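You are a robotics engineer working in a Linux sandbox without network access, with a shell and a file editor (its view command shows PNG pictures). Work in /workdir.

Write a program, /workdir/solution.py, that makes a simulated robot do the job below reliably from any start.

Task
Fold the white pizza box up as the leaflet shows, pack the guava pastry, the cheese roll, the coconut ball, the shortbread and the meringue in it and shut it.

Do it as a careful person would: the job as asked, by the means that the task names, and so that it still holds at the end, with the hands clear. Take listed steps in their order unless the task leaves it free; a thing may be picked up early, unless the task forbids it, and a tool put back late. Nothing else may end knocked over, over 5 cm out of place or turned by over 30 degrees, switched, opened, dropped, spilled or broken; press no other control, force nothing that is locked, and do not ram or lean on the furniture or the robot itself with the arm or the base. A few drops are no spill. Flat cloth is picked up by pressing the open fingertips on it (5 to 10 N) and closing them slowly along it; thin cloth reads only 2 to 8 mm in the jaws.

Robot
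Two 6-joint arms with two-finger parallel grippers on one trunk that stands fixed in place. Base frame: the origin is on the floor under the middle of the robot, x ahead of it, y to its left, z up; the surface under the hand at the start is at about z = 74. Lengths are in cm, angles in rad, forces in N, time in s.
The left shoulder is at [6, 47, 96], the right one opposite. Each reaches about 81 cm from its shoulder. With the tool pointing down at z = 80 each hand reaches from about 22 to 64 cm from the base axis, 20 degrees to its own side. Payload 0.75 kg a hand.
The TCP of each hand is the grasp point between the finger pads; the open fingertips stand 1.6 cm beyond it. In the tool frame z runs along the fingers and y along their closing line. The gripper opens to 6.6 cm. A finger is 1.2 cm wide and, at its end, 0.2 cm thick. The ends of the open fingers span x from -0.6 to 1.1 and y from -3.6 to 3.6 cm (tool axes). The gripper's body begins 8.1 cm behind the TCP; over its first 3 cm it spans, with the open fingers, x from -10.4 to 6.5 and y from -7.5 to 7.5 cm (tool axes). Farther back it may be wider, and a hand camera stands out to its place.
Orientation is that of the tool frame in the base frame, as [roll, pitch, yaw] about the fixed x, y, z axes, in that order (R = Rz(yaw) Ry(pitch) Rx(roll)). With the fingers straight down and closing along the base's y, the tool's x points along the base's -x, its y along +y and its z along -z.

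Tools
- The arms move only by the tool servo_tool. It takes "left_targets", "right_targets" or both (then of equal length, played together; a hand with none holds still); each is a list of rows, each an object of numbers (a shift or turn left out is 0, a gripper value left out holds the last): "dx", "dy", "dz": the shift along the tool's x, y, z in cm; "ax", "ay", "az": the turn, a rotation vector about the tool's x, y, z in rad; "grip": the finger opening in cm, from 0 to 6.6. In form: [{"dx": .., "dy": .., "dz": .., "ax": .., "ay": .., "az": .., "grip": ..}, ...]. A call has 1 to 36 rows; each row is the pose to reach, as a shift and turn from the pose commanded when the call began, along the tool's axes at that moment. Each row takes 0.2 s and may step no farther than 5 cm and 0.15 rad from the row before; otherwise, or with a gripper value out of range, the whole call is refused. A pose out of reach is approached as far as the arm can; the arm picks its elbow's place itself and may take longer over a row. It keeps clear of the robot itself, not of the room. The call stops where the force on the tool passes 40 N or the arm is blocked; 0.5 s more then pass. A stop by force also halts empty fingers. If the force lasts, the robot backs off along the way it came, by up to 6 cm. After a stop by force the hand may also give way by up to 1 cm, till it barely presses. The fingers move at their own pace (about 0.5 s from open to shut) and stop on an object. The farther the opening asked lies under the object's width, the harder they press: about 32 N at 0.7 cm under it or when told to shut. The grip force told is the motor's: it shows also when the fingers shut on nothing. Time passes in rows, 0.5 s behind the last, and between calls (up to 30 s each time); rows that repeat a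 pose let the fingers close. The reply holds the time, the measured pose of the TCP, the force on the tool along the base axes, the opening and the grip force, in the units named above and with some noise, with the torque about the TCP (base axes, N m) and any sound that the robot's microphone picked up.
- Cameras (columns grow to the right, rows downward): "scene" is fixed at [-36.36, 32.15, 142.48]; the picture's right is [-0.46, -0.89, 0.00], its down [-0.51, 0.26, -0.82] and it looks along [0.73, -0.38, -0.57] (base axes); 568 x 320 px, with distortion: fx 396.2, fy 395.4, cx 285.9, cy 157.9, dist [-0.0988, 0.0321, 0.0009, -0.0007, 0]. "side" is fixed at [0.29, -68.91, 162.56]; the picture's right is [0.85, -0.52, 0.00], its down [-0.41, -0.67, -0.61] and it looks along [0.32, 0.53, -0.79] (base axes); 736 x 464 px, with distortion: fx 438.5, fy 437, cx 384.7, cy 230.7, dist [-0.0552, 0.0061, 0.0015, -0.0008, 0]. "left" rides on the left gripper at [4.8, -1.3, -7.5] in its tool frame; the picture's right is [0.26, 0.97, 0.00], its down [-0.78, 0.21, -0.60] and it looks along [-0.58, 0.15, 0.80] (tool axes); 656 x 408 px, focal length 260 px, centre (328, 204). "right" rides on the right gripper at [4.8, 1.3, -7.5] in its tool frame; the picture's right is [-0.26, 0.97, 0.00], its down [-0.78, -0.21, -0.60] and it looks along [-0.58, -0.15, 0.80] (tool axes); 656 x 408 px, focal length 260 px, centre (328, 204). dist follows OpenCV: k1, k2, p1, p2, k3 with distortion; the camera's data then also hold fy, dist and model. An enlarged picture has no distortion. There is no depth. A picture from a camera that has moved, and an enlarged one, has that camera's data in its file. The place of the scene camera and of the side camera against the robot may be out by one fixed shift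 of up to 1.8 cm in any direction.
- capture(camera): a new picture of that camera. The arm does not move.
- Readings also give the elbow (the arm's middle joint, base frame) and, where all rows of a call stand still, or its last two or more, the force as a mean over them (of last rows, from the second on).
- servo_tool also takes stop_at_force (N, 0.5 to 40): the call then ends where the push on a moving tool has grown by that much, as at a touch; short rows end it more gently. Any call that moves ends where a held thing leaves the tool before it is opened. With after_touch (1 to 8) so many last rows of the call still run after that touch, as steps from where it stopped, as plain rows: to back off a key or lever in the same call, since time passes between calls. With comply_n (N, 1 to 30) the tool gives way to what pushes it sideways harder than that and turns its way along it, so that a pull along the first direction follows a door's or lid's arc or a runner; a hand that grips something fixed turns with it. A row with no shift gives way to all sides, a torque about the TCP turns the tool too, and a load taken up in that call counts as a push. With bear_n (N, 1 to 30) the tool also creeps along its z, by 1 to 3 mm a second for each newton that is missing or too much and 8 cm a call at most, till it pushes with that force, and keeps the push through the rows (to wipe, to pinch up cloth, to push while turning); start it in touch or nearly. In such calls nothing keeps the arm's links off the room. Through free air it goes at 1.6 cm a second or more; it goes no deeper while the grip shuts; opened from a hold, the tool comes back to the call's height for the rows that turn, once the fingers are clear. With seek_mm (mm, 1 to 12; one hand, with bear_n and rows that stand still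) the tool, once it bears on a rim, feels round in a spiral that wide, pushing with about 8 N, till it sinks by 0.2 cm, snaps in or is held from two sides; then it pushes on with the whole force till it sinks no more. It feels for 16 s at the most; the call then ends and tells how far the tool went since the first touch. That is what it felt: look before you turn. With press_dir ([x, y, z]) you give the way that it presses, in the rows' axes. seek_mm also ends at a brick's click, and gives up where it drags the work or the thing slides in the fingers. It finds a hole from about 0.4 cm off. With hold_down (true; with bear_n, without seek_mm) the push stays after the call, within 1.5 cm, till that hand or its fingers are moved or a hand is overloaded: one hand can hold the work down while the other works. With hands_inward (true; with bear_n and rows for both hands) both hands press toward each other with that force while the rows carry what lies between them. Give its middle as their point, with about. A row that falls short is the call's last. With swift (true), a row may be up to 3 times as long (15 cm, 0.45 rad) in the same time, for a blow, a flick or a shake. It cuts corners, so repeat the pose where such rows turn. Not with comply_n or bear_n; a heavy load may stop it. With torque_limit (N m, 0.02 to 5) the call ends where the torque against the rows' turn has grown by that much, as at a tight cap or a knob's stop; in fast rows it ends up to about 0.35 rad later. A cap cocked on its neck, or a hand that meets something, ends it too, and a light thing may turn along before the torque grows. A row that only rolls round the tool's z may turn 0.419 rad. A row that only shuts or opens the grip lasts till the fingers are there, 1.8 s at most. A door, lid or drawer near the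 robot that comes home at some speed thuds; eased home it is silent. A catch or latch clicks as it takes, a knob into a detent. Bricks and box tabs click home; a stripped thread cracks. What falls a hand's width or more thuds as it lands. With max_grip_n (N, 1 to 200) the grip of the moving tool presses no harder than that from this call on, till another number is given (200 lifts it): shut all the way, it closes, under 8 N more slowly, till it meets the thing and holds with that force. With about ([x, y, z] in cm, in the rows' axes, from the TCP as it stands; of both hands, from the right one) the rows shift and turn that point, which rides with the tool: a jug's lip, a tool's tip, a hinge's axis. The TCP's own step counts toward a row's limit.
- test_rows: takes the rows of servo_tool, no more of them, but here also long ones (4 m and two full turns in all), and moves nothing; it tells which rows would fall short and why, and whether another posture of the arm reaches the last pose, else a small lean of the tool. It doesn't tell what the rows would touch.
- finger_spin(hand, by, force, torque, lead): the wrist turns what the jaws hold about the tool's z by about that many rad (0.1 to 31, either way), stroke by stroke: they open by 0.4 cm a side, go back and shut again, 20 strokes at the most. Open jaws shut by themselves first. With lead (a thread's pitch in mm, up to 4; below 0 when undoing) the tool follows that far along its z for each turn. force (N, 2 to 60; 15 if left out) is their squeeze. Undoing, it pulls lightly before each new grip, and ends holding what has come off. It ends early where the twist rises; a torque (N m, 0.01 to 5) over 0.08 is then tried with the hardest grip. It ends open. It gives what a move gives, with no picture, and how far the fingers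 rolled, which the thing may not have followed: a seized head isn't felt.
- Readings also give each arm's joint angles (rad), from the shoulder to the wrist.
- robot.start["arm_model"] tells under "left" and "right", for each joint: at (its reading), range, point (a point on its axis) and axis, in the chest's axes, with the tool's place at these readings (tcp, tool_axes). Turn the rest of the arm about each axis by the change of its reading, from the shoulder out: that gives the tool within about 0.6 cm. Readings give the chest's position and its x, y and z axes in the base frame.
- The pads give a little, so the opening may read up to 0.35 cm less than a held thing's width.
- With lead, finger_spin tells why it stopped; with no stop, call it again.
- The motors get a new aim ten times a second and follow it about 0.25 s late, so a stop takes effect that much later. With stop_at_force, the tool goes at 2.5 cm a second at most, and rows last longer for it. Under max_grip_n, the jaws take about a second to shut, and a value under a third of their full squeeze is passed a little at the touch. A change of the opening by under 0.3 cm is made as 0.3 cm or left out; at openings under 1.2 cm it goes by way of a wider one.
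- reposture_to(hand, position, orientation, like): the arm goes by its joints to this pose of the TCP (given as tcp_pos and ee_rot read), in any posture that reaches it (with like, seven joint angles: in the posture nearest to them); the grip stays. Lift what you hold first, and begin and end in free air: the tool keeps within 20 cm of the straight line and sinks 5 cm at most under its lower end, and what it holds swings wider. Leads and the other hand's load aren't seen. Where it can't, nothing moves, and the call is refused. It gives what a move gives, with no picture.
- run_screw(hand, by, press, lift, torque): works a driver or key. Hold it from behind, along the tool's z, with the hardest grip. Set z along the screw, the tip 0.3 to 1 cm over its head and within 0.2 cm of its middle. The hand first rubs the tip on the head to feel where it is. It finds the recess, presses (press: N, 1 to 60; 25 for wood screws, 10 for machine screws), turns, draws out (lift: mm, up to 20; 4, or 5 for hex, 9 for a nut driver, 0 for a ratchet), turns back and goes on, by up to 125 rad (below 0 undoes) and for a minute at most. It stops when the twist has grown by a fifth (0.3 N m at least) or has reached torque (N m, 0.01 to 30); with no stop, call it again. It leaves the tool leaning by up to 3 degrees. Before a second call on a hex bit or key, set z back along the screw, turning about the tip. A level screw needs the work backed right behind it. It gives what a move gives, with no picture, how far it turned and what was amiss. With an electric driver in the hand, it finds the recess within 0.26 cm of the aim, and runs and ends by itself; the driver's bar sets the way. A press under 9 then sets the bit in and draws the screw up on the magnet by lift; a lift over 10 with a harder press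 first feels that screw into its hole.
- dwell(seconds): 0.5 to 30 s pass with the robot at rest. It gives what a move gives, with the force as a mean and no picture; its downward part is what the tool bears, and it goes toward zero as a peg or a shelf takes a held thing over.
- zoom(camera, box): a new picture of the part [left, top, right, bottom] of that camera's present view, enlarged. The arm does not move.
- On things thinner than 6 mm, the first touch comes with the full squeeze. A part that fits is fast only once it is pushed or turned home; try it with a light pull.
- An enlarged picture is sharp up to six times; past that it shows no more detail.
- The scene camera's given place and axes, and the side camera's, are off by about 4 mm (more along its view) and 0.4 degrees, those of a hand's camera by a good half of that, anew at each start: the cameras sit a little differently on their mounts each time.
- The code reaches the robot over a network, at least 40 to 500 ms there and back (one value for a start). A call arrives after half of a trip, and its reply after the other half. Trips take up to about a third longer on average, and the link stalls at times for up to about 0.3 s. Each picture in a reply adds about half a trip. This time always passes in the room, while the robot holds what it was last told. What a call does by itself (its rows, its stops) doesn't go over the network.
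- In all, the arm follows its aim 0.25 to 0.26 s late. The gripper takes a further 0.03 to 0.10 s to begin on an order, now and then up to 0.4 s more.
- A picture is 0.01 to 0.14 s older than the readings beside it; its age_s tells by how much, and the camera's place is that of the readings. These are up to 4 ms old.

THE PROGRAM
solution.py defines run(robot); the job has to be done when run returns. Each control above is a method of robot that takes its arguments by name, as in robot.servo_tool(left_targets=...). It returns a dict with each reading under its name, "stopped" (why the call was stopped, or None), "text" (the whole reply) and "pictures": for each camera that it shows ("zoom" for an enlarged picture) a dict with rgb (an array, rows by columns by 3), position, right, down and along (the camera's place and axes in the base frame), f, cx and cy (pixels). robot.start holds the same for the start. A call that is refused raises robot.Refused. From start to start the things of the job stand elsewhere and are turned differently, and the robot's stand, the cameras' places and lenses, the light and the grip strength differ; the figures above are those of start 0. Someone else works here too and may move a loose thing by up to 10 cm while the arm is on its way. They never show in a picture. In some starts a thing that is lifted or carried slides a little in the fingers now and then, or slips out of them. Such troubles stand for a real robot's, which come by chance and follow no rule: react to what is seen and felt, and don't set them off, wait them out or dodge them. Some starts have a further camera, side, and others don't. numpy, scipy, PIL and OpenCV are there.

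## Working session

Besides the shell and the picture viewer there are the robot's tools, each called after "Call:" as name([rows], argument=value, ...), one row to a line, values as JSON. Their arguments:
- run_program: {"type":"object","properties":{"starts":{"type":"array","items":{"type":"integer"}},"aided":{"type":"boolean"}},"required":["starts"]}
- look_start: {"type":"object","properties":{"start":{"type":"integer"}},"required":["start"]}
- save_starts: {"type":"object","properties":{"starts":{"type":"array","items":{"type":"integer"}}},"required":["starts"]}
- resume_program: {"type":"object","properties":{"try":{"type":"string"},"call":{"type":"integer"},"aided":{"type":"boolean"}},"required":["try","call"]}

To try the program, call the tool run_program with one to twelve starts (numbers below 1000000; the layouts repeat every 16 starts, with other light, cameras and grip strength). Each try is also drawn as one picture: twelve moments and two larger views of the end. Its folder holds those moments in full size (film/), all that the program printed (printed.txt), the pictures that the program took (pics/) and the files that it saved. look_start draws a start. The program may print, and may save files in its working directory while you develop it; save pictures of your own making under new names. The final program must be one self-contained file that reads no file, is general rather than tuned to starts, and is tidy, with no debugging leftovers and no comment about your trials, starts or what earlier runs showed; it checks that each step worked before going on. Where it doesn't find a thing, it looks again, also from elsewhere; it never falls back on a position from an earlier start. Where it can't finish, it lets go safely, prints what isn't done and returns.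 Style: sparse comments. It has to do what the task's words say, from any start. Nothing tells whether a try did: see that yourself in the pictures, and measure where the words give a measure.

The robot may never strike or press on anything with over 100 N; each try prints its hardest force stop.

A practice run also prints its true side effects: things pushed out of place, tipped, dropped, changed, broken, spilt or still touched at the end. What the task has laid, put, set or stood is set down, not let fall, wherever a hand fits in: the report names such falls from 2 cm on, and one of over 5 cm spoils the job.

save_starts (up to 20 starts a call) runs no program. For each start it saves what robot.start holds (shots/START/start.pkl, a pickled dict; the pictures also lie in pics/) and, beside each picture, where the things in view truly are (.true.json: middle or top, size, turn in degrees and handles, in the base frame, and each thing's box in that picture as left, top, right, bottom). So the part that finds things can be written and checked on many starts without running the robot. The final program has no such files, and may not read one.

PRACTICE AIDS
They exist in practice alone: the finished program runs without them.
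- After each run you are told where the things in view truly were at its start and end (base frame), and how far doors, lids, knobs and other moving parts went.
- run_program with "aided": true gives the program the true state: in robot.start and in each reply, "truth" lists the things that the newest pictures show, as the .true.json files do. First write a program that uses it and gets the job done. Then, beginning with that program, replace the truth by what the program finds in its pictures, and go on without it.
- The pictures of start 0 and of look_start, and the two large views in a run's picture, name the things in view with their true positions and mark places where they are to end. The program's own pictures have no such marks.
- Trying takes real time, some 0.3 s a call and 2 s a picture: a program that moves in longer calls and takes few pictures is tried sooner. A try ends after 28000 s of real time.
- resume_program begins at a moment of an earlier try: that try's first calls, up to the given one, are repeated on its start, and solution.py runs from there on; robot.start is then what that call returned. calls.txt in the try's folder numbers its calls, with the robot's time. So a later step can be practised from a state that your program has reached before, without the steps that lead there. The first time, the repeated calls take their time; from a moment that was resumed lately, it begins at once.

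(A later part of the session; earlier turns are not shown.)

```bash
cd /workdir; cat dev/tracing.py dev/dbg.py; cat ed.py lg.py rl.py; cat exp/t16.py; ls runs | tail -20
```

```text
from dbg import *
import dbg
def traced(cls):
    class T(cls):
        def note(s,tag,side='right'): dbg._state(s,tag,side); s.keep()
        def note_seen(s,side,seen):
            T={t['name']:t for t in s.reply.get('truth',[])}; b=tbox(s.reply.get('truth',[])); o=s.x[BOX][:2]-b[0][:2] if b else getattr(s,'o',np.zeros(2)); s.o=o
            log(f'   spot {side[0]} #{s.robot.n}',' | '.join(f'{n[:3]}{"*"*(n in s.packed)} ({p[0]:.1f} {p[1]:.1f} {np.degrees(p[2]):.0f}) m{p[3]:.2f}'+(' e(%.1f %.1f)'%tuple(p[:2]-o-T[n]['centre'][:2]) if n in T else '') for n,p in seen.items()))
        def keep(s):
            if isinstance(s.robot,Counted):
                d={k:v for k,v in s.__dict__.items() if k not in('robot','seen','reply','shots')}
                pickle.dump((s.robot.n,d),open(f'ck_{s.robot.n}.pkl','wb'))
        def best_fit(s,views,guesses,*a,**k):
            view=views[-1]; side=view.side; x0=s.x.copy(); P0=s.P.copy(); ok=super().best_fit(views,guesses,*a,**k); f=s.seen[1]; tr=s.reply.get('truth',[]); b=tbox(tr); tf=tfolds(tr)
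            if f:
                fo=dict(zip(FOLDS,f['x'][FOLD])); e=f['x'][BOX]-b[0] if b else np.zeros(3)
                log(f'   {"ok" if ok else "NO"} {side[0]} #{s.robot.n} n{f["count"]} s{f["share"]:.2f} u{f["surprise"]:.0f} at({f["x"][BOX][0]:.1f} {f["x"][BOX][1]:.1f} {np.degrees(f["x"][BOX][2]):.1f}) off({e[0]:.1f} {e[1]:.1f} {np.degrees(e[2]):.1f})',' '.join(f'{k}={v:.0f}'+(f'!{tf[k]:.0f}' if k in tf and abs(tf[k]-v)>3 else '') for k,v in fo.items() if abs(v-x0[FOLD][FOLDS.index(k)])>1.5 or f['before'][FOLD,FOLD][FOLDS.index(k)].max()>20 or abs(tf.get(k,v)-v)>3))
            else: log('   NO fit')
            pickle.dump(dict(side=side,rgb=cv2.imencode('.jpg',view.rgb,[cv2.IMWRITE_JPEG_QUALITY,97])[1],K=view.K,x=x0,P=P0,q=view.q,w=s.arms[side].opening,truth=tr,guesses=guesses[:40],fixed=set(s.fixed),load=s.load,more=[(cv2.imencode('.jpg',v.rgb,[cv2.IMWRITE_JPEG_QUALITY,97])[1],v.q) for v in views[:-1]],args=(a,k)),open(f'look_{s.robot.n}.pkl','wb'))
            return ok
    return T
def guard(f):
    import traceback; t=time.time(); log('begin',time.strftime('%T'))
    try: f()
    except (Exception,Timeout): log(traceback.format_exc()[-900:])
    log('end',time.strftime('%T'),round(time.time()-t),'cpu',round(time.process_time()))
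from rig import *
import pickle
from PIL import Image
np.set_printoptions(precision=2,suppress=True,linewidth=200)
NAMES={'front wall':'front','wall top':'top','inner wall':'inner','back wall':'back','lid':'lid','lid flap':'flap','left side':'side+','right side':'side-','left front ear':'fear+','right front ear':'fear-','left back ear':'bear+','right back ear':'bear-','left lid wing':'wing+','right lid wing':'wing-'}
def tbox(truth):
    for t in truth:
        if t['name']=='white pizza box': return np.array([*t['centre'][:2],np.radians((t['yaw']%360)-180)]),t['centre'][2],t['tilt']
    return None
def tfolds(truth): return {NAMES[t['name'][16:]]:t['now'] for t in truth if 'now' in t and t['name'][16:] in NAMES}
def draw(view,pose,folds={},k=1):
    im=cv2.resize(view.rgb,None,fx=k,fy=k,interpolation=cv2.INTER_CUBIC)
    idx,loc,uv,n,kind=visible_edges(view,pose,folds)
    for p,c in zip(uv,kind): cv2.circle(im,(int((p[0]+.5)*k*8-4),int((p[1]+.5)*k*8-4)),6,[(255,0,0),(0,0,255),(255,0,255)][c],-1,cv2.LINE_AA,3)
    return im
LOG=None
def log(*a):
    global LOG
    LOG=LOG or open('log.txt','w')
    print(*a,file=LOG,flush=True)
def state(g,tag='',side='right'):
    tr=g.reply.get('truth',[]); b=tbox(tr); B=g.box(); a=g.arms[side]
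    log(f'{tag:10s} t={g.reply["clock"]:.0f} tip',apply(inv(B),a.pose()[:3,3]),'err',B[:3,:3].T@g.error(side)[:3],'F',B[:3,:3].T@a.force,'w',a.opening,g.reply[side+'_grip_force'],
        'box',b and (b[0][:2],round(np.degrees(b[0][2])),b[1],b[2]),{k:v for k,v in tfolds(tr).items() if abs(v)>0.5},[l for l in g.reply['text'].split('\n') if 'sound' in l or 'heard' in l or 'click' in l] or '')
def snap(g,cam,at,half=16,name=None):
    v=View(g.robot.start['pictures'][cam]) if not hasattr(g,'cams') else g.cams[cam]
    p=apply(g.box(),at); u=v.project(v.pose,p); r=v.K[0,0]*half/np.linalg.norm(p-v.pose[:3,3]); ry=r*v.h/v.w
    return g.robot.zoom(camera=cam,box=[int(max(0,u[0]-r)),int(max(0,u[1]-ry)),int(min(v.w,u[0]+r)),int(min(v.h,u[1]+ry))])
def hand(g,p,yaw=0,tilt=(0,0,0)):
    return g.box()@frame(rv(np.radians(tilt))@rv([0,0,np.radians(yaw)])@DOWN,p)
def calibrate(g,truth):
    g.x[BOX]=tbox(truth)[0]
    for k,(p,yaw,tilt) in enumerate((([0,-4,18],0,(0,0,0)),([-2,-12,12],90,(0,0,0)),([-6,0,8],90,(10,25,0)),([4,8,9],-90,(-15,-15,0)),([-4,-4,8],0,(0,0,0)))):
        g.travel('right',hand(g,p,yaw,tilt),6.6)
        v=g.picture('right')
        if k==0: log('mount',g.fit_mount('right',v),g.x[6:9])
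        ok=g.look('right',v); f=g.seen[1]
        log(ok,f['count'],round(f['share'],2),round(f['surprise'],1),'dq',np.degrees(g.x[:6]),g.x[6:9],g.x[14:15],g.x[BOX],'qerr',np.degrees(g.arms['right'].q-g.arms['right'].aim),g.arms['right'].way,g.error('right')[:3])

class Counted:
    def __init__(s,robot,n=0): s._r=robot; s.n=n; s.start=robot.start; s.Refused=robot.Refused
    def __getattr__(s,k):
        f=getattr(s._r,k)
        def call(**kw):
            s.n+=1
            return f(**kw)
        return call
def ckpt(g,name):
    d={k:v for k,v in g.__dict__.items() if k not in('robot','seen')}
    d.setdefault('cams',{c:View(p) for c,p in g.robot.start['pictures'].items() if c in CAM})
    pickle.dump((g.robot.n,d),open(f'ck_{name}.pkl','wb')); log('CKPT',name,'call',g.robot.n)
def restore(robot,run,name,cls=None):
    import glob
    n,d=pickle.load(open(glob.glob(f'/workdir/runs/{run}*/ck_{name}.pkl')[0],'rb'))
    cls=cls or Rig; g=cls.__new__(cls); g.__dict__.update(d); g.robot=Counted(robot,n); g.store(g.x,g.P); return g
def state(g,tag='',side='right'):
    tr=g.reply.get('truth',[]); b=tbox(tr); B=g.box(); a=g.arms[side]; T=inv(B)@a.pose()
    known={'clock','chest position','chest axes'}
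    extra=[l for l in g.reply['text'].split('\n') if not l.startswith(('left_','right_','clock','chest','right joints','left joints'))]
    log(f'{tag:9s} #{getattr(g.robot,"n",0)} tips',apply(T,[0,a.opening/2,0]),apply(T,[0,-a.opening/2,0]),'err',(B[:3,:3].T@g.error(side)[:3]).round(1),'F',(B[:3,:3].T@a.force).round(0),'w',a.opening,g.reply[side+'_grip_force'],
        'box',b and (*b[0][:2].tolist(),round(np.degrees(b[0][2])),b[1],b[2]),{k:round(v,1) for k,v in tfolds(tr).items() if abs(v)>0.25},extra or '')
def state(g,tag='',side='right'):
    tr=g.reply.get('truth',[]); b=tbox(tr); B=g.box(); a=g.arms[side]; T=inv(B)@a.pose()
    extra=[l[:70] for l in g.reply['text'].split('\n') if not l.startswith(('left_','right_','clock','chest','right joints','left joints','stops so far'))]
    log(f'{tag:9s} #{getattr(g.robot,"n",0)} t{g.reply["clock"]:.0f} tips',apply(T,[0.,a.opening/2,0]),apply(T,[0.,-a.opening/2,0]),'err',(B[:3,:3].T@g.error(side)[:3]).round(1),'F',(B[:3,:3].T@a.force).round(0),'w',a.opening,g.reply[side+'_grip_force'],
        'box',b and (*b[0][:2].tolist(),round(np.degrees(b[0][2])),b[1],b[2]),{k:round(v,1) for k,v in tfolds(tr).items() if abs(v)>0.25},extra or '')
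def pinch(g,c,u,a,w,back=0.5,z=0.28,grip=None,yaw=None,roll=0):
    """inner tip 'back' behind crease point c, outward direction u, tilt a"""
    u=np.array([*u,0.]); R=rv(np.cross(u,UP)*np.radians(a))
    p=np.array([*c,z])-back*u+R@u*w/2
    yaw=(0 if abs(u[1])>0.5 else 90) if yaw is None else yaw
    return g.box()@frame(R@rv(u*np.radians(roll))@rv([0,0,np.radians(yaw)])@DOWN,p),w if grip is None else grip
def sync(g):
    b=tbox(g.reply.get('truth',[]))
    if b: g.x[BOX][:2]=b[0][:2]+g.off if hasattr(g,'off') else b[0][:2]
    if b and abs(g.x[BOX][2]-b[0][2])>0.01: g.x[BOX][2]=b[0][2]
def fold(g,n): return tfolds(g.reply.get('truth',[])).get(n,np.nan)
_state=state
def state(g,tag='',side='right'):
    _state(g,tag,side); save(g)
def save(g):
    if not hasattr(g,'cams'): g.cams={c:View(p) for c,p in g.robot.start['pictures'].items() if c in CAM}
    for v in g.cams.values(): v.rgb=None
    d={k:v for k,v in g.__dict__.items() if k not in('robot','seen','trace','reply')}
    pickle.dump((g.robot.n,d),open(f'ck_{g.robot.n}.pkl','wb'))
_restore=restore
def restore(robot,run,name,cls=None):
    g=_restore(robot,run,name,cls); g.reply=robot.start; return g
def corner(L,th):
    t=np.radians(th); return np.array([L*np.cos(t)+0.14*np.sin(t),0.14+L*np.sin(t)-0.14*np.cos(t)])
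def stuck(L,d,th0,phi0,th):
    I=np.array([-d,0.28]); p=np.radians(phi0); s=(corner(L,th0)-I)@[-np.sin(p),np.cos(p)]
    v=corner(L,th)-I; phi=np.arctan2(v[1],v[0])-np.arcsin(s/np.linalg.norm(v))
    return np.degrees(phi),np.sqrt(v@v-s*s)-0.094*max(s,0)
SPOT={'side+':((11.15,0),(1,0),4.8),'side-':((-11.15,0),(-1,0),4.8),'wing+':((10.65,-25),(1,0),4.05),'wing-':((-10.65,-25),(-1,0),4.05),'flap':((0,-32.78),(0,-1),4.12),'inner':((0,15.14),(0,1),4.58)}
def restore(robot,run,name,cls=None):
    g=_restore(robot,run,name,cls); g.reply=robot.start
    for a in g.arms.values():
        if not hasattr(a,'push'): a.push=np.zeros(6); a.led=np.zeros(6)
    return g
DATA=[]
def rec(g,side='right'):
    a=g.arms[side]
    DATA.append((a.aim+a.led+a.bias+a.band*a.way,a.q,a.force,np.array(g.reply[side+'_ft_torque']),a.chain(a.q)[1],a.way.copy(),a.push,g.reply['stopped']))
    pickle.dump(DATA,open('data.pkl','wb'))

def _state(g,tag='',side='right'):
    tr=g.reply.get('truth',[]); b=tbox(tr); B=g.box(); a=g.arms[side]; T=inv(B)@a.pose()
    extra=[l[:110] for l in g.reply['text'].split('\n') if l and not l.startswith(('left_','right_','clock','chest','right joints','left joints','stops so far'))]
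    f=lambda v,n=1:'('+' '.join(f'{x:.{n}f}' for x in v)+')'
    log(f'{tag:9s} #{getattr(g.robot,"n",0)} t{g.reply["clock"]:.0f} {side[0]}',f(apply(T,[0.,a.opening/2,0])),f(apply(T,[0.,-a.opening/2,0])),'e'+f(B[:3,:3].T@g.error(side)[:3]),'F'+f(B[:3,:3].T@a.force,0),f'w{a.opening:.2f}/{g.reply[side+"_grip_force"]:.0f}',
        'box'+f([*b[0][:2],np.degrees(b[0][2]),b[1]-74.1,b[2]]) if b else '',' '.join(f'{k}={v:.0f}' for k,v in tfolds(tr).items() if abs(v)>2),*extra)
class Timeout(BaseException): pass
class Counted:
    def __init__(s,robot,n=0,limit=3600): s._r=robot; s.n=n; s.start=robot.start; s.Refused=robot.Refused; s.until=time.time()+limit
    def __getattr__(s,k):
        f=getattr(s._r,k)
        def call(**kw):
            if time.time()>s.until: raise Timeout()
            s.n+=1
            return f(**kw)
        return call

def shrink(x,P=None):
    k=np.r_[0:30,42:59] if len(x)==59 else np.arange(len(x))
    return x[k],None if P is None else P[np.ix_(k,k)]
def restore(robot,run,name,cls=None):
    import glob
    n,d=pickle.load(open(glob.glob(f'/workdir/runs/{run}*/ck_{name}.pkl')[0],'rb'))
    g=cls.__new__(cls); cls.__init__(g,robot); g.__dict__.update(d); g.robot=Counted(robot,n); g.store(*shrink(g.x,g.P)); g.reply=robot.start; return g
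def sub(f,a,b,n=1):
    s=open('/workdir/dev/'+f).read(); assert s.count(a)>=1,(f,a); assert n is None or s.count(a)==n,(f,a,s.count(a)); open('/workdir/dev/'+f,'w').write(s.replace(a,b))
import sys,re
run,a,b=sys.argv[1],int(sys.argv[2]),int(sys.argv[3]); keep=sys.argv[4].split(',') if len(sys.argv)>4 else None; skip=sys.argv[5].split(',') if len(sys.argv)>5 else []
n=0
for l in open(f'/workdir/runs/{run}/log.txt'):
    m=re.search(r'#(\d+)',l); n=int(m.group(1)) if m else n
    if not a<=n<=b or any(l.strip().startswith(k) for k in skip): continue
    l=l.rstrip()
    if keep: l=re.sub(r' ([a-z]+)([+-]?)=[-0-9!]+',lambda m:m.group(0) if m.group(1) in keep else '',l)
    l=re.sub(r' t\d+ ',' ',l); l=re.sub(r'\) \([^)]*\) e',') e',l) if re.search(r'w-?0\.0',l) else l
    l=l.replace('-0.0','0').replace(' 0.0 0.0)',')').replace(' 0.1 0.0)',')').replace('0.0','0'); l=re.sub(r' +',' ',l)
    print(l[:230])
import sys,re
# compact roll timeline: tag:front/top/inner
for run in sys.argv[1:]:
    run,*rng=run.split('@'); a,b=map(int,rng[0].split('-')) if rng else (0,9999)
    out=[]; on=False; bel={'front':0,'top':0,'inner':0}; last=None; tr={}
    for l in open(f'/workdir/runs/{run if "_" in run else "051_start"+run}/log.txt'):
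        if l.startswith('DONE folding the ears') or rng: on=True
        if l.startswith('DONE rolling'): out.append('DONE'); break
        m=re.search(r'#(\d+)',l)
        if not on or not m or not a<=int(m.group(1))<=b: continue
        kv=dict(re.findall(r' ([a-z]+[+-]?)=([-0-9!]+)',l))
        if l.startswith('   ok'):
            for k in bel: bel[k]=kv[k].split('!')[0] if k in kv else bel[k]
            continue
        if l.startswith(' '): continue
        tag=l.split('#')[0].strip().replace(' ','')
        if tag.startswith(('close','dither','learn','eased','carried')) and 'click' not in l: continue
        if tag.startswith(('raised','tilt','sweep','flat')): out.append(('\n  ' if tag=='raised' else '')+f'#{m.group(1)}[{"/".join(map(str,bel.values()))}]')
        s=f"{kv.get('front',0)}/{kv.get('top',0)}/{kv.get('inner',0)}"
        if tag.startswith('squeezed') and last==(s,): continue
        last=(s,); w=re.search(r' w([-0-9.]+)/',l).group(1)
        e=max(int(kv.get('fear+',0)),int(kv.get('fear-',0)))
        out.append(f'{tag[:2]+re.sub("[^0-9]","",tag[4:]) if not tag.startswith("sweep") else "sw"}:{s}'+(f'e{e}' if e>104 else '')+(f'w{float(w):.1f}' if tag.startswith('sq') else '')+('CLICK' if 'click' in l and 'heard' in l else ''))
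    o=[]
    for i,t in enumerate(out):
        if t.startswith('sq:') and all(u.startswith('sq:') for u in out[i-1:i+2]) and i%6: continue
        if t.startswith('sq') and not t.startswith('sq:') and out[i-1].startswith('sq') and not out[i-1].startswith('sq:') and 'CL' not in t: continue
        o.append(t)
    print(run,' '.join(o))
import sys; sys.path[:0]=['/workdir/dev']
import dbg,sim,time
from tracing import *
from job import *
def make(cls,box=(39,-27,5),mu=.45,muf=.62,**kw):
    s,g=sim.local(cls,muc=mu,mu=muf,box=box,**kw)
    see=g.see
    def look(*a,**k): return see()
    g.see=g.glance=look; g.shot=lambda side:None; g.search=lambda *a,**k:True; g.best_fit=lambda *a:True
    g.survey=lambda:None; g.pack=lambda:None; g.keep=lambda:None
    return s,g
s,g=make(traced(Job),**eval(f'dict({sys.argv[1]})'))
guard(lambda: log('LEFT',g.work(),s.touch))
045_start3
045_start5
045_start8
046_start3
047_start3
048_start3
049_start3
050_start3
051_start32
051_start34
051_start35
051_start36
051_start37
051_start38
051_start39
051_start41
051_start44
051_start45
051_start46
051_start47
```

```bash
cd /workdir; cat dev/sim.py; cat exp/room.py; cat exp/t12.py
```

```text
"""Local stand-in built from my own measurements; for designing motions only."""
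import mujoco, pickle, copy
from arm import *
from util import truth as layout_truth
def fmt(v): return ' '.join(f'{x:.6g}' for x in np.ravel(v))
def quat(R): q=Rot.from_matrix(R).as_quat(); return fmt(np.r_[q[3],q[:3]])
FING=[(x,y,z) for z,xs,ys in((1.6,(-.21,.8),(0,.2)),(-3.4,(-1.96,1.79),(.47,2.4)),(-5,(-2.4,2.1),(.62,3.0)),(-8,(-2.4,2.0),(.9,3.0))) for x in xs for y in ys]
class Refused(Exception): pass
class Sim:
    Refused=Refused
    def __init__(s,start=11,box=(39.5,-35,0),rest={},k=.8,mu=.62,mut=.45,muc=.45,kear=None,klid=None,extra='',soft=.5,peaks={},strength={'inner':1.1},lock=(),load=0):
        st=pickle.load(open(f'/workdir/shots/{start}/start.pkl','rb')); s.start=st
        s.arms={a:Arm(a,st) for a in('left','right')}
        meshes=''.join(f'<mesh name="{n}" vertex="{fmt([[x/100,y/100,z/100] for x,y in v[3] for z in(-.14,.14)])}"/>' for n,v in PANELS.items())
        meshes+=''.join(f'<mesh name="f{g}" vertex="{fmt(np.array(FING)*[1,g,1]/100)}"/>' for g in(1,-1))
        s.k={}
        PARTS={'base':[[(-11.15,-9.65),(11.15,-9.65),(11.15,8.75),(-11.15,8.75)]]+[[(a,c),(b,c),(b,d),(a,d)] for a,b,c,d in((-11.15,11.15,9.2,9.65),(-4.34,4.34,8.75,9.2),(7.96,11.15,8.75,9.2),(-11.15,-7.96,8.75,9.2))],
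               'inner':[PANELS['inner'][3]]+[[(g*4.4,19.6),(g*7.9,19.6),(g*7.75,20.02),(g*4.55,20.02)] for g in(1,-1)]}
        for n,ps in PARTS.items(): meshes+=''.join(f'<mesh name="{n}{i}" vertex="{fmt([[x/100,y/100,z/100] for x,y in p for z in(-.14,.14)])}"/>' for i,p in enumerate(ps))
        def geoms(n): return ''.join(f'<geom name="{m if i else n}" type="mesh" mesh="{m}" density="1800" friction="{muc}" contype="1" conaffinity="3"/>' for i,m in enumerate([f'{n}{i}' for i in range(len(PARTS[n]))] if n in PARTS else [n]))
        def panel(n):
            par,pt,way,poly=PANELS[n]; j='<freejoint name="box"/>'
            if par:
                a=np.array(poly); on=a[abs((a-pt)@way)<.12]; ln=np.ptp(on@[way[1],-way[0]])
                s.k[n]=kk=(kear if kear and 'ear' in n else klid if klid and n in('back','lid') else k*ln/18.8*strength.get(n,1))*0.573
                j=f'<joint name="{n}" pos="{fmt([pt[0]/100,pt[1]/100,0])}" axis="{way[1]} {-way[0]} 0" stiffness="{kk}" damping="{kk*.012}" armature="4e-4" range="-.7 3.2" frictionloss="{5 if n in lock else kk*.026}" solreffriction="0.003 1" solimpfriction=".999 .999 .001"/>'
            pos=f'pos="{box[0]/100} {box[1]/100} 0.7414" quat="{quat(rv([0,0,np.radians(box[2])]))}"' if not par else ''
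            return f'<body name="{n}" {pos}>{j}{geoms(n)}'+(f'<geom type="sphere" size=".001" mass="{load*9.81}" contype="0" conaffinity="0"/>' if load and not par else '')+''.join(panel(c) for c in PANELS if PANELS[c][0]==n)+'</body>'
        def armxml(a):
            A=s.arms[a]; x=''
            for i in range(6):
                K=STIFFNESS[i]/100; J=[.3,.8,.6,.1,.3,.02][i]
                x+=f'<body gravcomp="1"><inertial pos="{fmt(A.point[i]/100)}" mass=".05" diaginertia="1e-4 1e-4 1e-4"/><joint name="{a}{i}" pos="{fmt(A.point[i]/100)}" axis="{fmt(A.axis[i])}" ref="{A.at[i]}" armature="{J}" damping="{2*np.sqrt(K*J)*1.2}" frictionloss="{K*A.band[i]*.8}" solreffriction="0.004 1" solimpfriction=".99 .99 .001"/>'
            c=f'contype="2" conaffinity="7" priority="1" friction="{mu}"'
            x+=f'<body name="{a}hand" gravcomp="1" pos="{fmt(A.home[:3,3]/100)}" quat="{quat(A.home[:3,:3])}"><geom name="{a}palm" type="box" size=".035 .075 .015" pos="-0.005 0 -.096" mass=".3" {c}/><geom name="{a}cam" type="box" size=".014 .014 .014" pos=".051 {.013 if a=="right" else -.013} -.085" mass=".01" {c}/><geom name="{a}dcam" type="box" size=".033 .024 .024" pos="-.072 0 -.122" mass=".01" {c}/><geom name="{a}back" type="box" size=".035 .035 .06" pos="0 0 -.17" mass=".01" {c}/>'
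            for g in(1,-1): x+=f'<body name="{a}f{g}" gravcomp="1"><joint name="{a}f{g}" type="slide" axis="0 {g} 0" armature=".5" damping="80" frictionloss=".5"/><geom name="{a}f{g}" type="mesh" mesh="f{g}" mass=".05" {c}/></body>'
            return x+'</body>'*7
        xml=f'''<mujoco><compiler angle="radian"/><option timestep="0.001" gravity="0 0 -1" integrator="implicitfast" cone="elliptic" impratio="10"><flag multiccd="enable"/></option>
<default><geom solref="0.004 1" solimp=".95 .99 .001"/></default><asset>{meshes}</asset><worldbody><geom name="table" type="plane" size="2 2 .1" pos="0 0 .74" priority="2" friction="{mut}" contype="4" conaffinity="3"/>
<geom name="platform" type="box" size=".15 .7 .04" pos="0.01 0 .87" contype="4" conaffinity="3"/>{extra}{panel('base')}{armxml('left')}{armxml('right')}</worldbody>
<contact>{''.join(f'<exclude body1="{a}f1" body2="{a}f-1"/>' for a in s.arms)}</contact><equality>{''.join(f'<joint joint1="{a}f1" joint2="{a}f-1" solref="0.003 1" solimp=".99 .99 .001"/>' for a in s.arms)}</equality></mujoco>'''
        s.m=m=mujoco.MjModel.from_xml_string(xml); s.d=d=mujoco.MjData(m)
        s.names=[n for n in PANELS if n!='base']; s.qa=np.array([m.joint(n).qposadr[0] for n in s.names])
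        s.ji=np.array([m.joint(n).id for n in s.names]); s.k0=m.jnt_stiffness[s.ji].copy(); s.soft=soft; s.hook=None
        s.peak=np.array([np.radians((peaks.get(n) or (rest[n]+7.5)/.57) if rest.get(n) else 16.5) for n in s.names])
        d.qpos[s.qa]=[np.radians(rest.get(n,0)) for n in s.names]
        s.J={a:(np.array([m.joint(f'{a}{i}').qposadr[0] for i in range(6)]),np.array([m.joint(f'{a}{i}').dofadr[0] for i in range(6)])) for a in s.arms}
        s.G={a:(np.array([m.joint(f'{a}f{g}').qposadr[0] for g in(1,-1)]),np.array([m.joint(f'{a}f{g}').dofadr[0] for g in(1,-1)])) for a in s.arms}
        s.cmd={}; s.grip={}; s.gcur={}; s.gmax={}; s.gf={}; s.tau={}; s.T={}
        for a,A in s.arms.items():
            d.qpos[s.J[a][0]]=A.q; d.qpos[s.G[a][0]]=.033; s.cmd[a]=A.q.copy(); s.grip[a]=s.gcur[a]=6.6; s.gmax[a]=32; s.T[a]=A.chain(A.q)[0]
        s.n=0; s.frames=[]; s.touch={}; s.locked=False; s.step(100)
    def put(s,a,q):
        s.d.qpos[s.J[a][0]]=q; s.cmd[a]=q.copy(); s.T[a]=s.arms[a].chain(q)[0]
    def step(s,n,to={}):
        m,d=s.m,s.d; q0={a:s.cmd[a].copy() for a in to}
        for i in range(n//2):
            for a in s.arms:
                if a in to: s.cmd[a]=q0[a]+(to[a]-q0[a])*(2*i+2)/n
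                s.tau[a]=d.qfrc_applied[s.J[a][1]]=STIFFNESS/100*(s.cmd[a]-d.qpos[s.J[a][0]])
                s.gcur[a]+=min(.026,max(-.026 if s.gmax[a]>=8 else -.004,s.grip[a]-s.gcur[a]))
                s.gf[a]=f=min(32,max(-s.gmax[a],46*(s.gcur[a]-200*d.qpos[s.G[a][0][0]]))); d.qfrc_applied[s.G[a][1]]=f
            if i%5==0:
                s.peak=np.maximum(s.peak,d.qpos[s.qa])
                m.qpos_spring[s.qa]=r=.53*(s.peak-np.radians(16.5)); m.jnt_stiffness[s.ji]=s.k0*np.radians(16.5)/(s.peak-r)
            mujoco.mj_step(m,d,2)
            if s.hook and i%50==49: s.hook(s)
        for c in s.contacts():
            if any(k in c[0]+c[1] for k in('palm','cam','tback','platform')) or('left' in c[0]+c[1] and 'right' in c[0]+c[1]): s.touch[c[:2]]=max(s.touch.get(c[:2],0),c[2])
        s.frames.append((d.time,d.qpos.copy()))
    def contacts(s,least=.3):
        out={}; f=np.zeros(6)
        for i in range(s.d.ncon):
            c=s.d.contact[i]; mujoco.mj_contactForce(s.m,s.d,i,f); k=(s.m.geom(c.geom1).name,s.m.geom(c.geom2).name); out[k]=out.get(k,0)+f[0]
        return [(*k,round(v,1)) for k,v in out.items() if v>least]
    def forces(s,geom):
        B=s.boxframe(); f=np.zeros(6); out={}
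        for i in range(s.d.ncon):
            c=s.d.contact[i]; n=(s.m.geom(c.geom1).name,s.m.geom(c.geom2).name)
            if geom in n:
                mujoco.mj_contactForce(s.m,s.d,i,f); w=B[:3,:3].T@(c.frame.reshape(3,3).T@f[:3])*(1 if n[0]==geom else -1); o=n[1] if n[0]==geom else n[0]
                if f[0]>.05: e=out.setdefault(o,[np.zeros(3),np.zeros(3),0,np.zeros(3)]); e[0]+=w; e[1]+=apply(inv(B),c.pos*100)*f[0]; e[2]+=f[0]; e[3]+=B[:3,:3].T@c.frame[:3]*(1 if n[0]==geom else -1)*f[0]
        return {o:(e[0],e[1]/e[2],e[3]/e[2]) for o,e in out.items()}
    def folds(s): return dict(zip(s.names,np.degrees(s.d.qpos[s.qa])))
    def boxframe(s):
        b=s.d.body('base'); return frame(b.xmat.reshape(3,3).copy(),b.xpos*100)@frame(p=[0,0,-.14])
    def wrench(s,a):
        J=s.arms[a].chain(s.d.qpos[s.J[a][0]])[1]*np.array([.01]*3+[1]*3)[:,None]; return -np.linalg.solve(J.T,s.tau[a])
    def reply(s,stopped=None):
        r={'stopped':stopped,'text':stopped or '','clock':s.d.time,'pictures':{}}
        for a,A in s.arms.items():
            q=s.d.qpos[s.J[a][0]]; T=A.chain(q)[0]; w=s.wrench(a)
            r.update({a+'_tcp_pos':T[:3,3],a+'_ee_rot':Rot.from_matrix(T[:3,:3]).as_euler('xyz'),a+'_joint angles':np.insert(q,2,0),a+'_wrist_force':w[:3],a+'_ft_torque':w[3:],a+'_opening':round(200*s.d.qpos[s.G[a][0][0]],2),a+'_grip_force':round(max(0,-s.gf[a]),1)})
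        f=s.folds()
        if not s.locked and f['top']>80 and f['top']+f['inner']>176 and f['front']>85: s.locked=True; r['text']+='\nheard: click'
        B=s.boxframe(); r['truth']=[{'name':'white pizza box','centre':np.round(B[:3,3]+[0,0,.14],1).tolist(),'yaw':np.degrees(np.arctan2(B[1,0],B[0,0]))+180,'tilt':round(np.degrees(np.arccos(min(1,B[2,2]))))}]
        from dbg import NAMES
        f=s.folds(); r['truth']+=[{'name':'white pizza box '+k,'now':float(f[v])} for k,v in NAMES.items()]
        return r
    def dwell(s,seconds): s.step(int(seconds*1000)); return s.reply()
    def servo_tool(s,left_targets=None,right_targets=None,max_grip_n=None,**kw):
        s.n+=1; rows={a:r for a,r in(('left',left_targets),('right',right_targets)) if r}; T0={a:s.T[a] for a in rows}
        for a in rows:
            if max_grip_n: s.gmax[a]=min(32,max_grip_n)
            P=[frame()]+[frame(rv([r['ax'],r['ay'],r['az']]),[r['dx'],r['dy'],r['dz']]) for r in rows[a]]
            for p,q in zip(P,P[1:]):
                e=gap(p,q)
                if np.linalg.norm(e[:3])>5 or np.linalg.norm(e[3:])>.15 or len(P)>37: raise Refused(str(e))
        for k in range(len(next(iter(rows.values())))):
            to={}
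            for a in rows:
                r=rows[a][k]; s.T[a]=T0[a]@frame(rv([r['ax'],r['ay'],r['az']]),[r['dx'],r['dy'],r['dz']]); to[a]=s.arms[a].invert(s.T[a],s.cmd[a])[0]; s.grip[a]=r['grip']
            s.step(200,to)
            for a in rows:
                J=s.arms[a].chain(s.d.qpos[s.J[a][0]])[1]*np.array([.01]*3+[1]*3)[:,None]
                if np.linalg.norm(np.linalg.solve(J.T,s.tau[a]-(s.m.dof_damping*s.d.qvel)[s.J[a][1]])[:3])>45:
                    for b in rows: s.put(b,s.d.qpos[s.J[b][0]].copy())
                    s.step(400); return s.reply('force limit')
        s.step(400); return s.reply()
    def film(s,times,views=((0,0),),name='/workdir/v.png',centre=(0,8,5),scale=11,size=260,cols=6):
        d=mujoco.MjData(s.m); tiles=[]; ts=np.array([f[0] for f in s.frames]); B0=None
        for t in times:
            d.qpos[:]=s.frames[abs(ts-t).argmin()][1]; mujoco.mj_kinematics(s.m,d); b=d.body('base')
            if B0 is None: B0=frame(rv([0,0,np.arctan2(b.xmat[3],b.xmat[0])]),[*(b.xpos[:2]*100),74])
            for az,el in views:
                im=np.full((size,size,3),255,np.uint8); R=rv([0,0,np.radians(az)])@rv([0,np.radians(el),0]); ex,ey=R[:,1]*-1,-R[:,2]
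                px=lambda P:(np.c_[(P-centre)@ex,(P-centre)@ey]*scale*8+size*4).astype(np.int32)
                if el==0: cv2.line(im,(0,int(size/2+centre[2]*scale)),(size,int(size/2+centre[2]*scale)),(0,160,160))
                def body(n,P,col):
                    b=d.body(n); cv2.polylines(im,[cv2.convexHull(px(apply(inv(B0)@frame(b.xmat.reshape(3,3),b.xpos*100),P)))],True,col,1,cv2.LINE_AA,3)
                for n,v in PANELS.items(): body(n,[[x,y,z] for x,y in v[3] for z in(-.14,.14)],(200,120,0) if 'ear' in n else (170,170,170) if 'side' in n else (0,150,0) if 'wing' in n else (0,0,0))
                for a,col in(('right',(220,0,0)),('left',(0,0,220))):
                    for g in(1,-1): body(f'{a}f{g}',np.array(FING)*[1,g,1],col)
                    body(a+'hand',[[x,y,z] for x in(-4,3) for y in(-7.5,7.5) for z in(-11.1,-8.1)],col); body(a+'hand',[[x,y,z] for x in(-10.4,-4) for y in(-2.4,2.4) for z in(-14.6,-9.8)],col)
                cv2.putText(im,f'{t:.1f}',(3,12),0,.4,(0,0,0)); im[-1]=im[:,-1]=0; tiles.append(im)
        while len(tiles)%cols: tiles.append(tiles[0]*0+255)
        cv2.imwrite(name,np.vstack([np.hstack(tiles[i:i+cols]) for i in range(0,len(tiles),cols)])[...,::-1])
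def local(cls,**kw):
    import dbg
    dbg.LOG=__import__('sys').stdout; dbg.save=lambda g:None
    s=Sim(**kw); s.start=dict(s.start,**s.reply()); g=cls(s)
    from rig import BOX,FOLD,FOLDS
    def look(*a,**k):
        B=s.boxframe(); g.x[BOX]=[B[0,3],B[1,3],np.arctan2(B[1,0],B[0,0])]; f=s.folds(); g.x[FOLD]=[f[n] for n in FOLDS]; g.seen=(None,None); return True
    g.look=g.see=look; look(); g.room=np.full((170,320),50.); g.table_edge=15.; g.robot=s; return s,g
import sys; sys.path[:0]=['/workdir/dev','/workdir/exp']
from relook import *
def ck(run,n,cls=Job):
    g=cls.__new__(cls); g.__dict__.update(pickle.load(open(f'/workdir/runs/{run}/ck_{n}.pkl','rb'))[1]); g.store(*shrink(g.x,g.P)); g.robot=R(None); return g
def show(g,places=()):
    im=np.dstack([np.clip(g.room*40,0,200)]*3).astype(np.uint8); im[g.tall>0,2]=np.clip(80+g.tall[g.tall>0]*6,0,255)
    im=cv2.resize(im,None,fx=3,fy=3,interpolation=cv2.INTER_NEAREST)
    for p,c in zip([g.x[BOX],*places],((255,0,0),(0,160,0),(200,0,200))):
        for poly in g.outline(p): cv2.polylines(im,[np.round((poly-GRID[0,0])[:,::-1]/CELL*3+1).astype(np.int32)],True,c)
    im=np.ascontiguousarray(im[::-1,::-1][60:,60:840])
    return im
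if __name__=='__main__':
    g=ck('051_start45',73); print(g.x[BOX],g.table_edge); cv2.imwrite('/workdir/v.png',show(g)[...,::-1])
    for x in (37.5,38,38.5,39,39.5,40):
        for y in (-16,-20,-24,-28,-32,-36,-40,-44):
            print(f'{x} {y}:',*[f'{g.clearance(np.array([[x,y,t]]))[0]:.1f}{"Y" if g.can_crease("side-",box_at([x,y,t])) else "n"}' for t in np.radians([-8,0,8])],end=' | ')
        print()
import sys; sys.path[:0]=['/workdir/dev']
import dbg,sim,time
from tracing import *
from lid import *
def make(muc=.45,box=(37,-16,0),wing=78,flap=66,bear=63,back=0,lid=0,peaks={},**kw):
    s,g=sim.local(traced(Shutter),muc=muc,box=box,rest={'side+':89,'side-':89,'fear+':90,'fear-':90,'bear+':bear,'bear-':bear,'top':88,'inner':92,'front':90,'wing+':wing,'wing-':wing,'flap':flap,'back':back,'lid':lid},
        peaks={'side+':147,'side-':147,'top':147,'inner':147,'fear+':128,'fear-':128,**peaks},lock=('front','top','inner'),**kw)
    g.shot=lambda side:None; g.search=lambda *a:True; g.best_fit=lambda *a:True
    dbg.tfolds0=dbg.tfolds; dbg.tfolds=lambda t:{k:v for k,v in dbg.tfolds0(t).items() if k not in('front','top','inner','fear+','fear-')}
    return s,g
if __name__=='__main__':
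    s,g=make(**eval(f'dict({sys.argv[1]})'))
    g.park('left'); exec(sys.argv[2]); print(s.touch,s.d.time)
```

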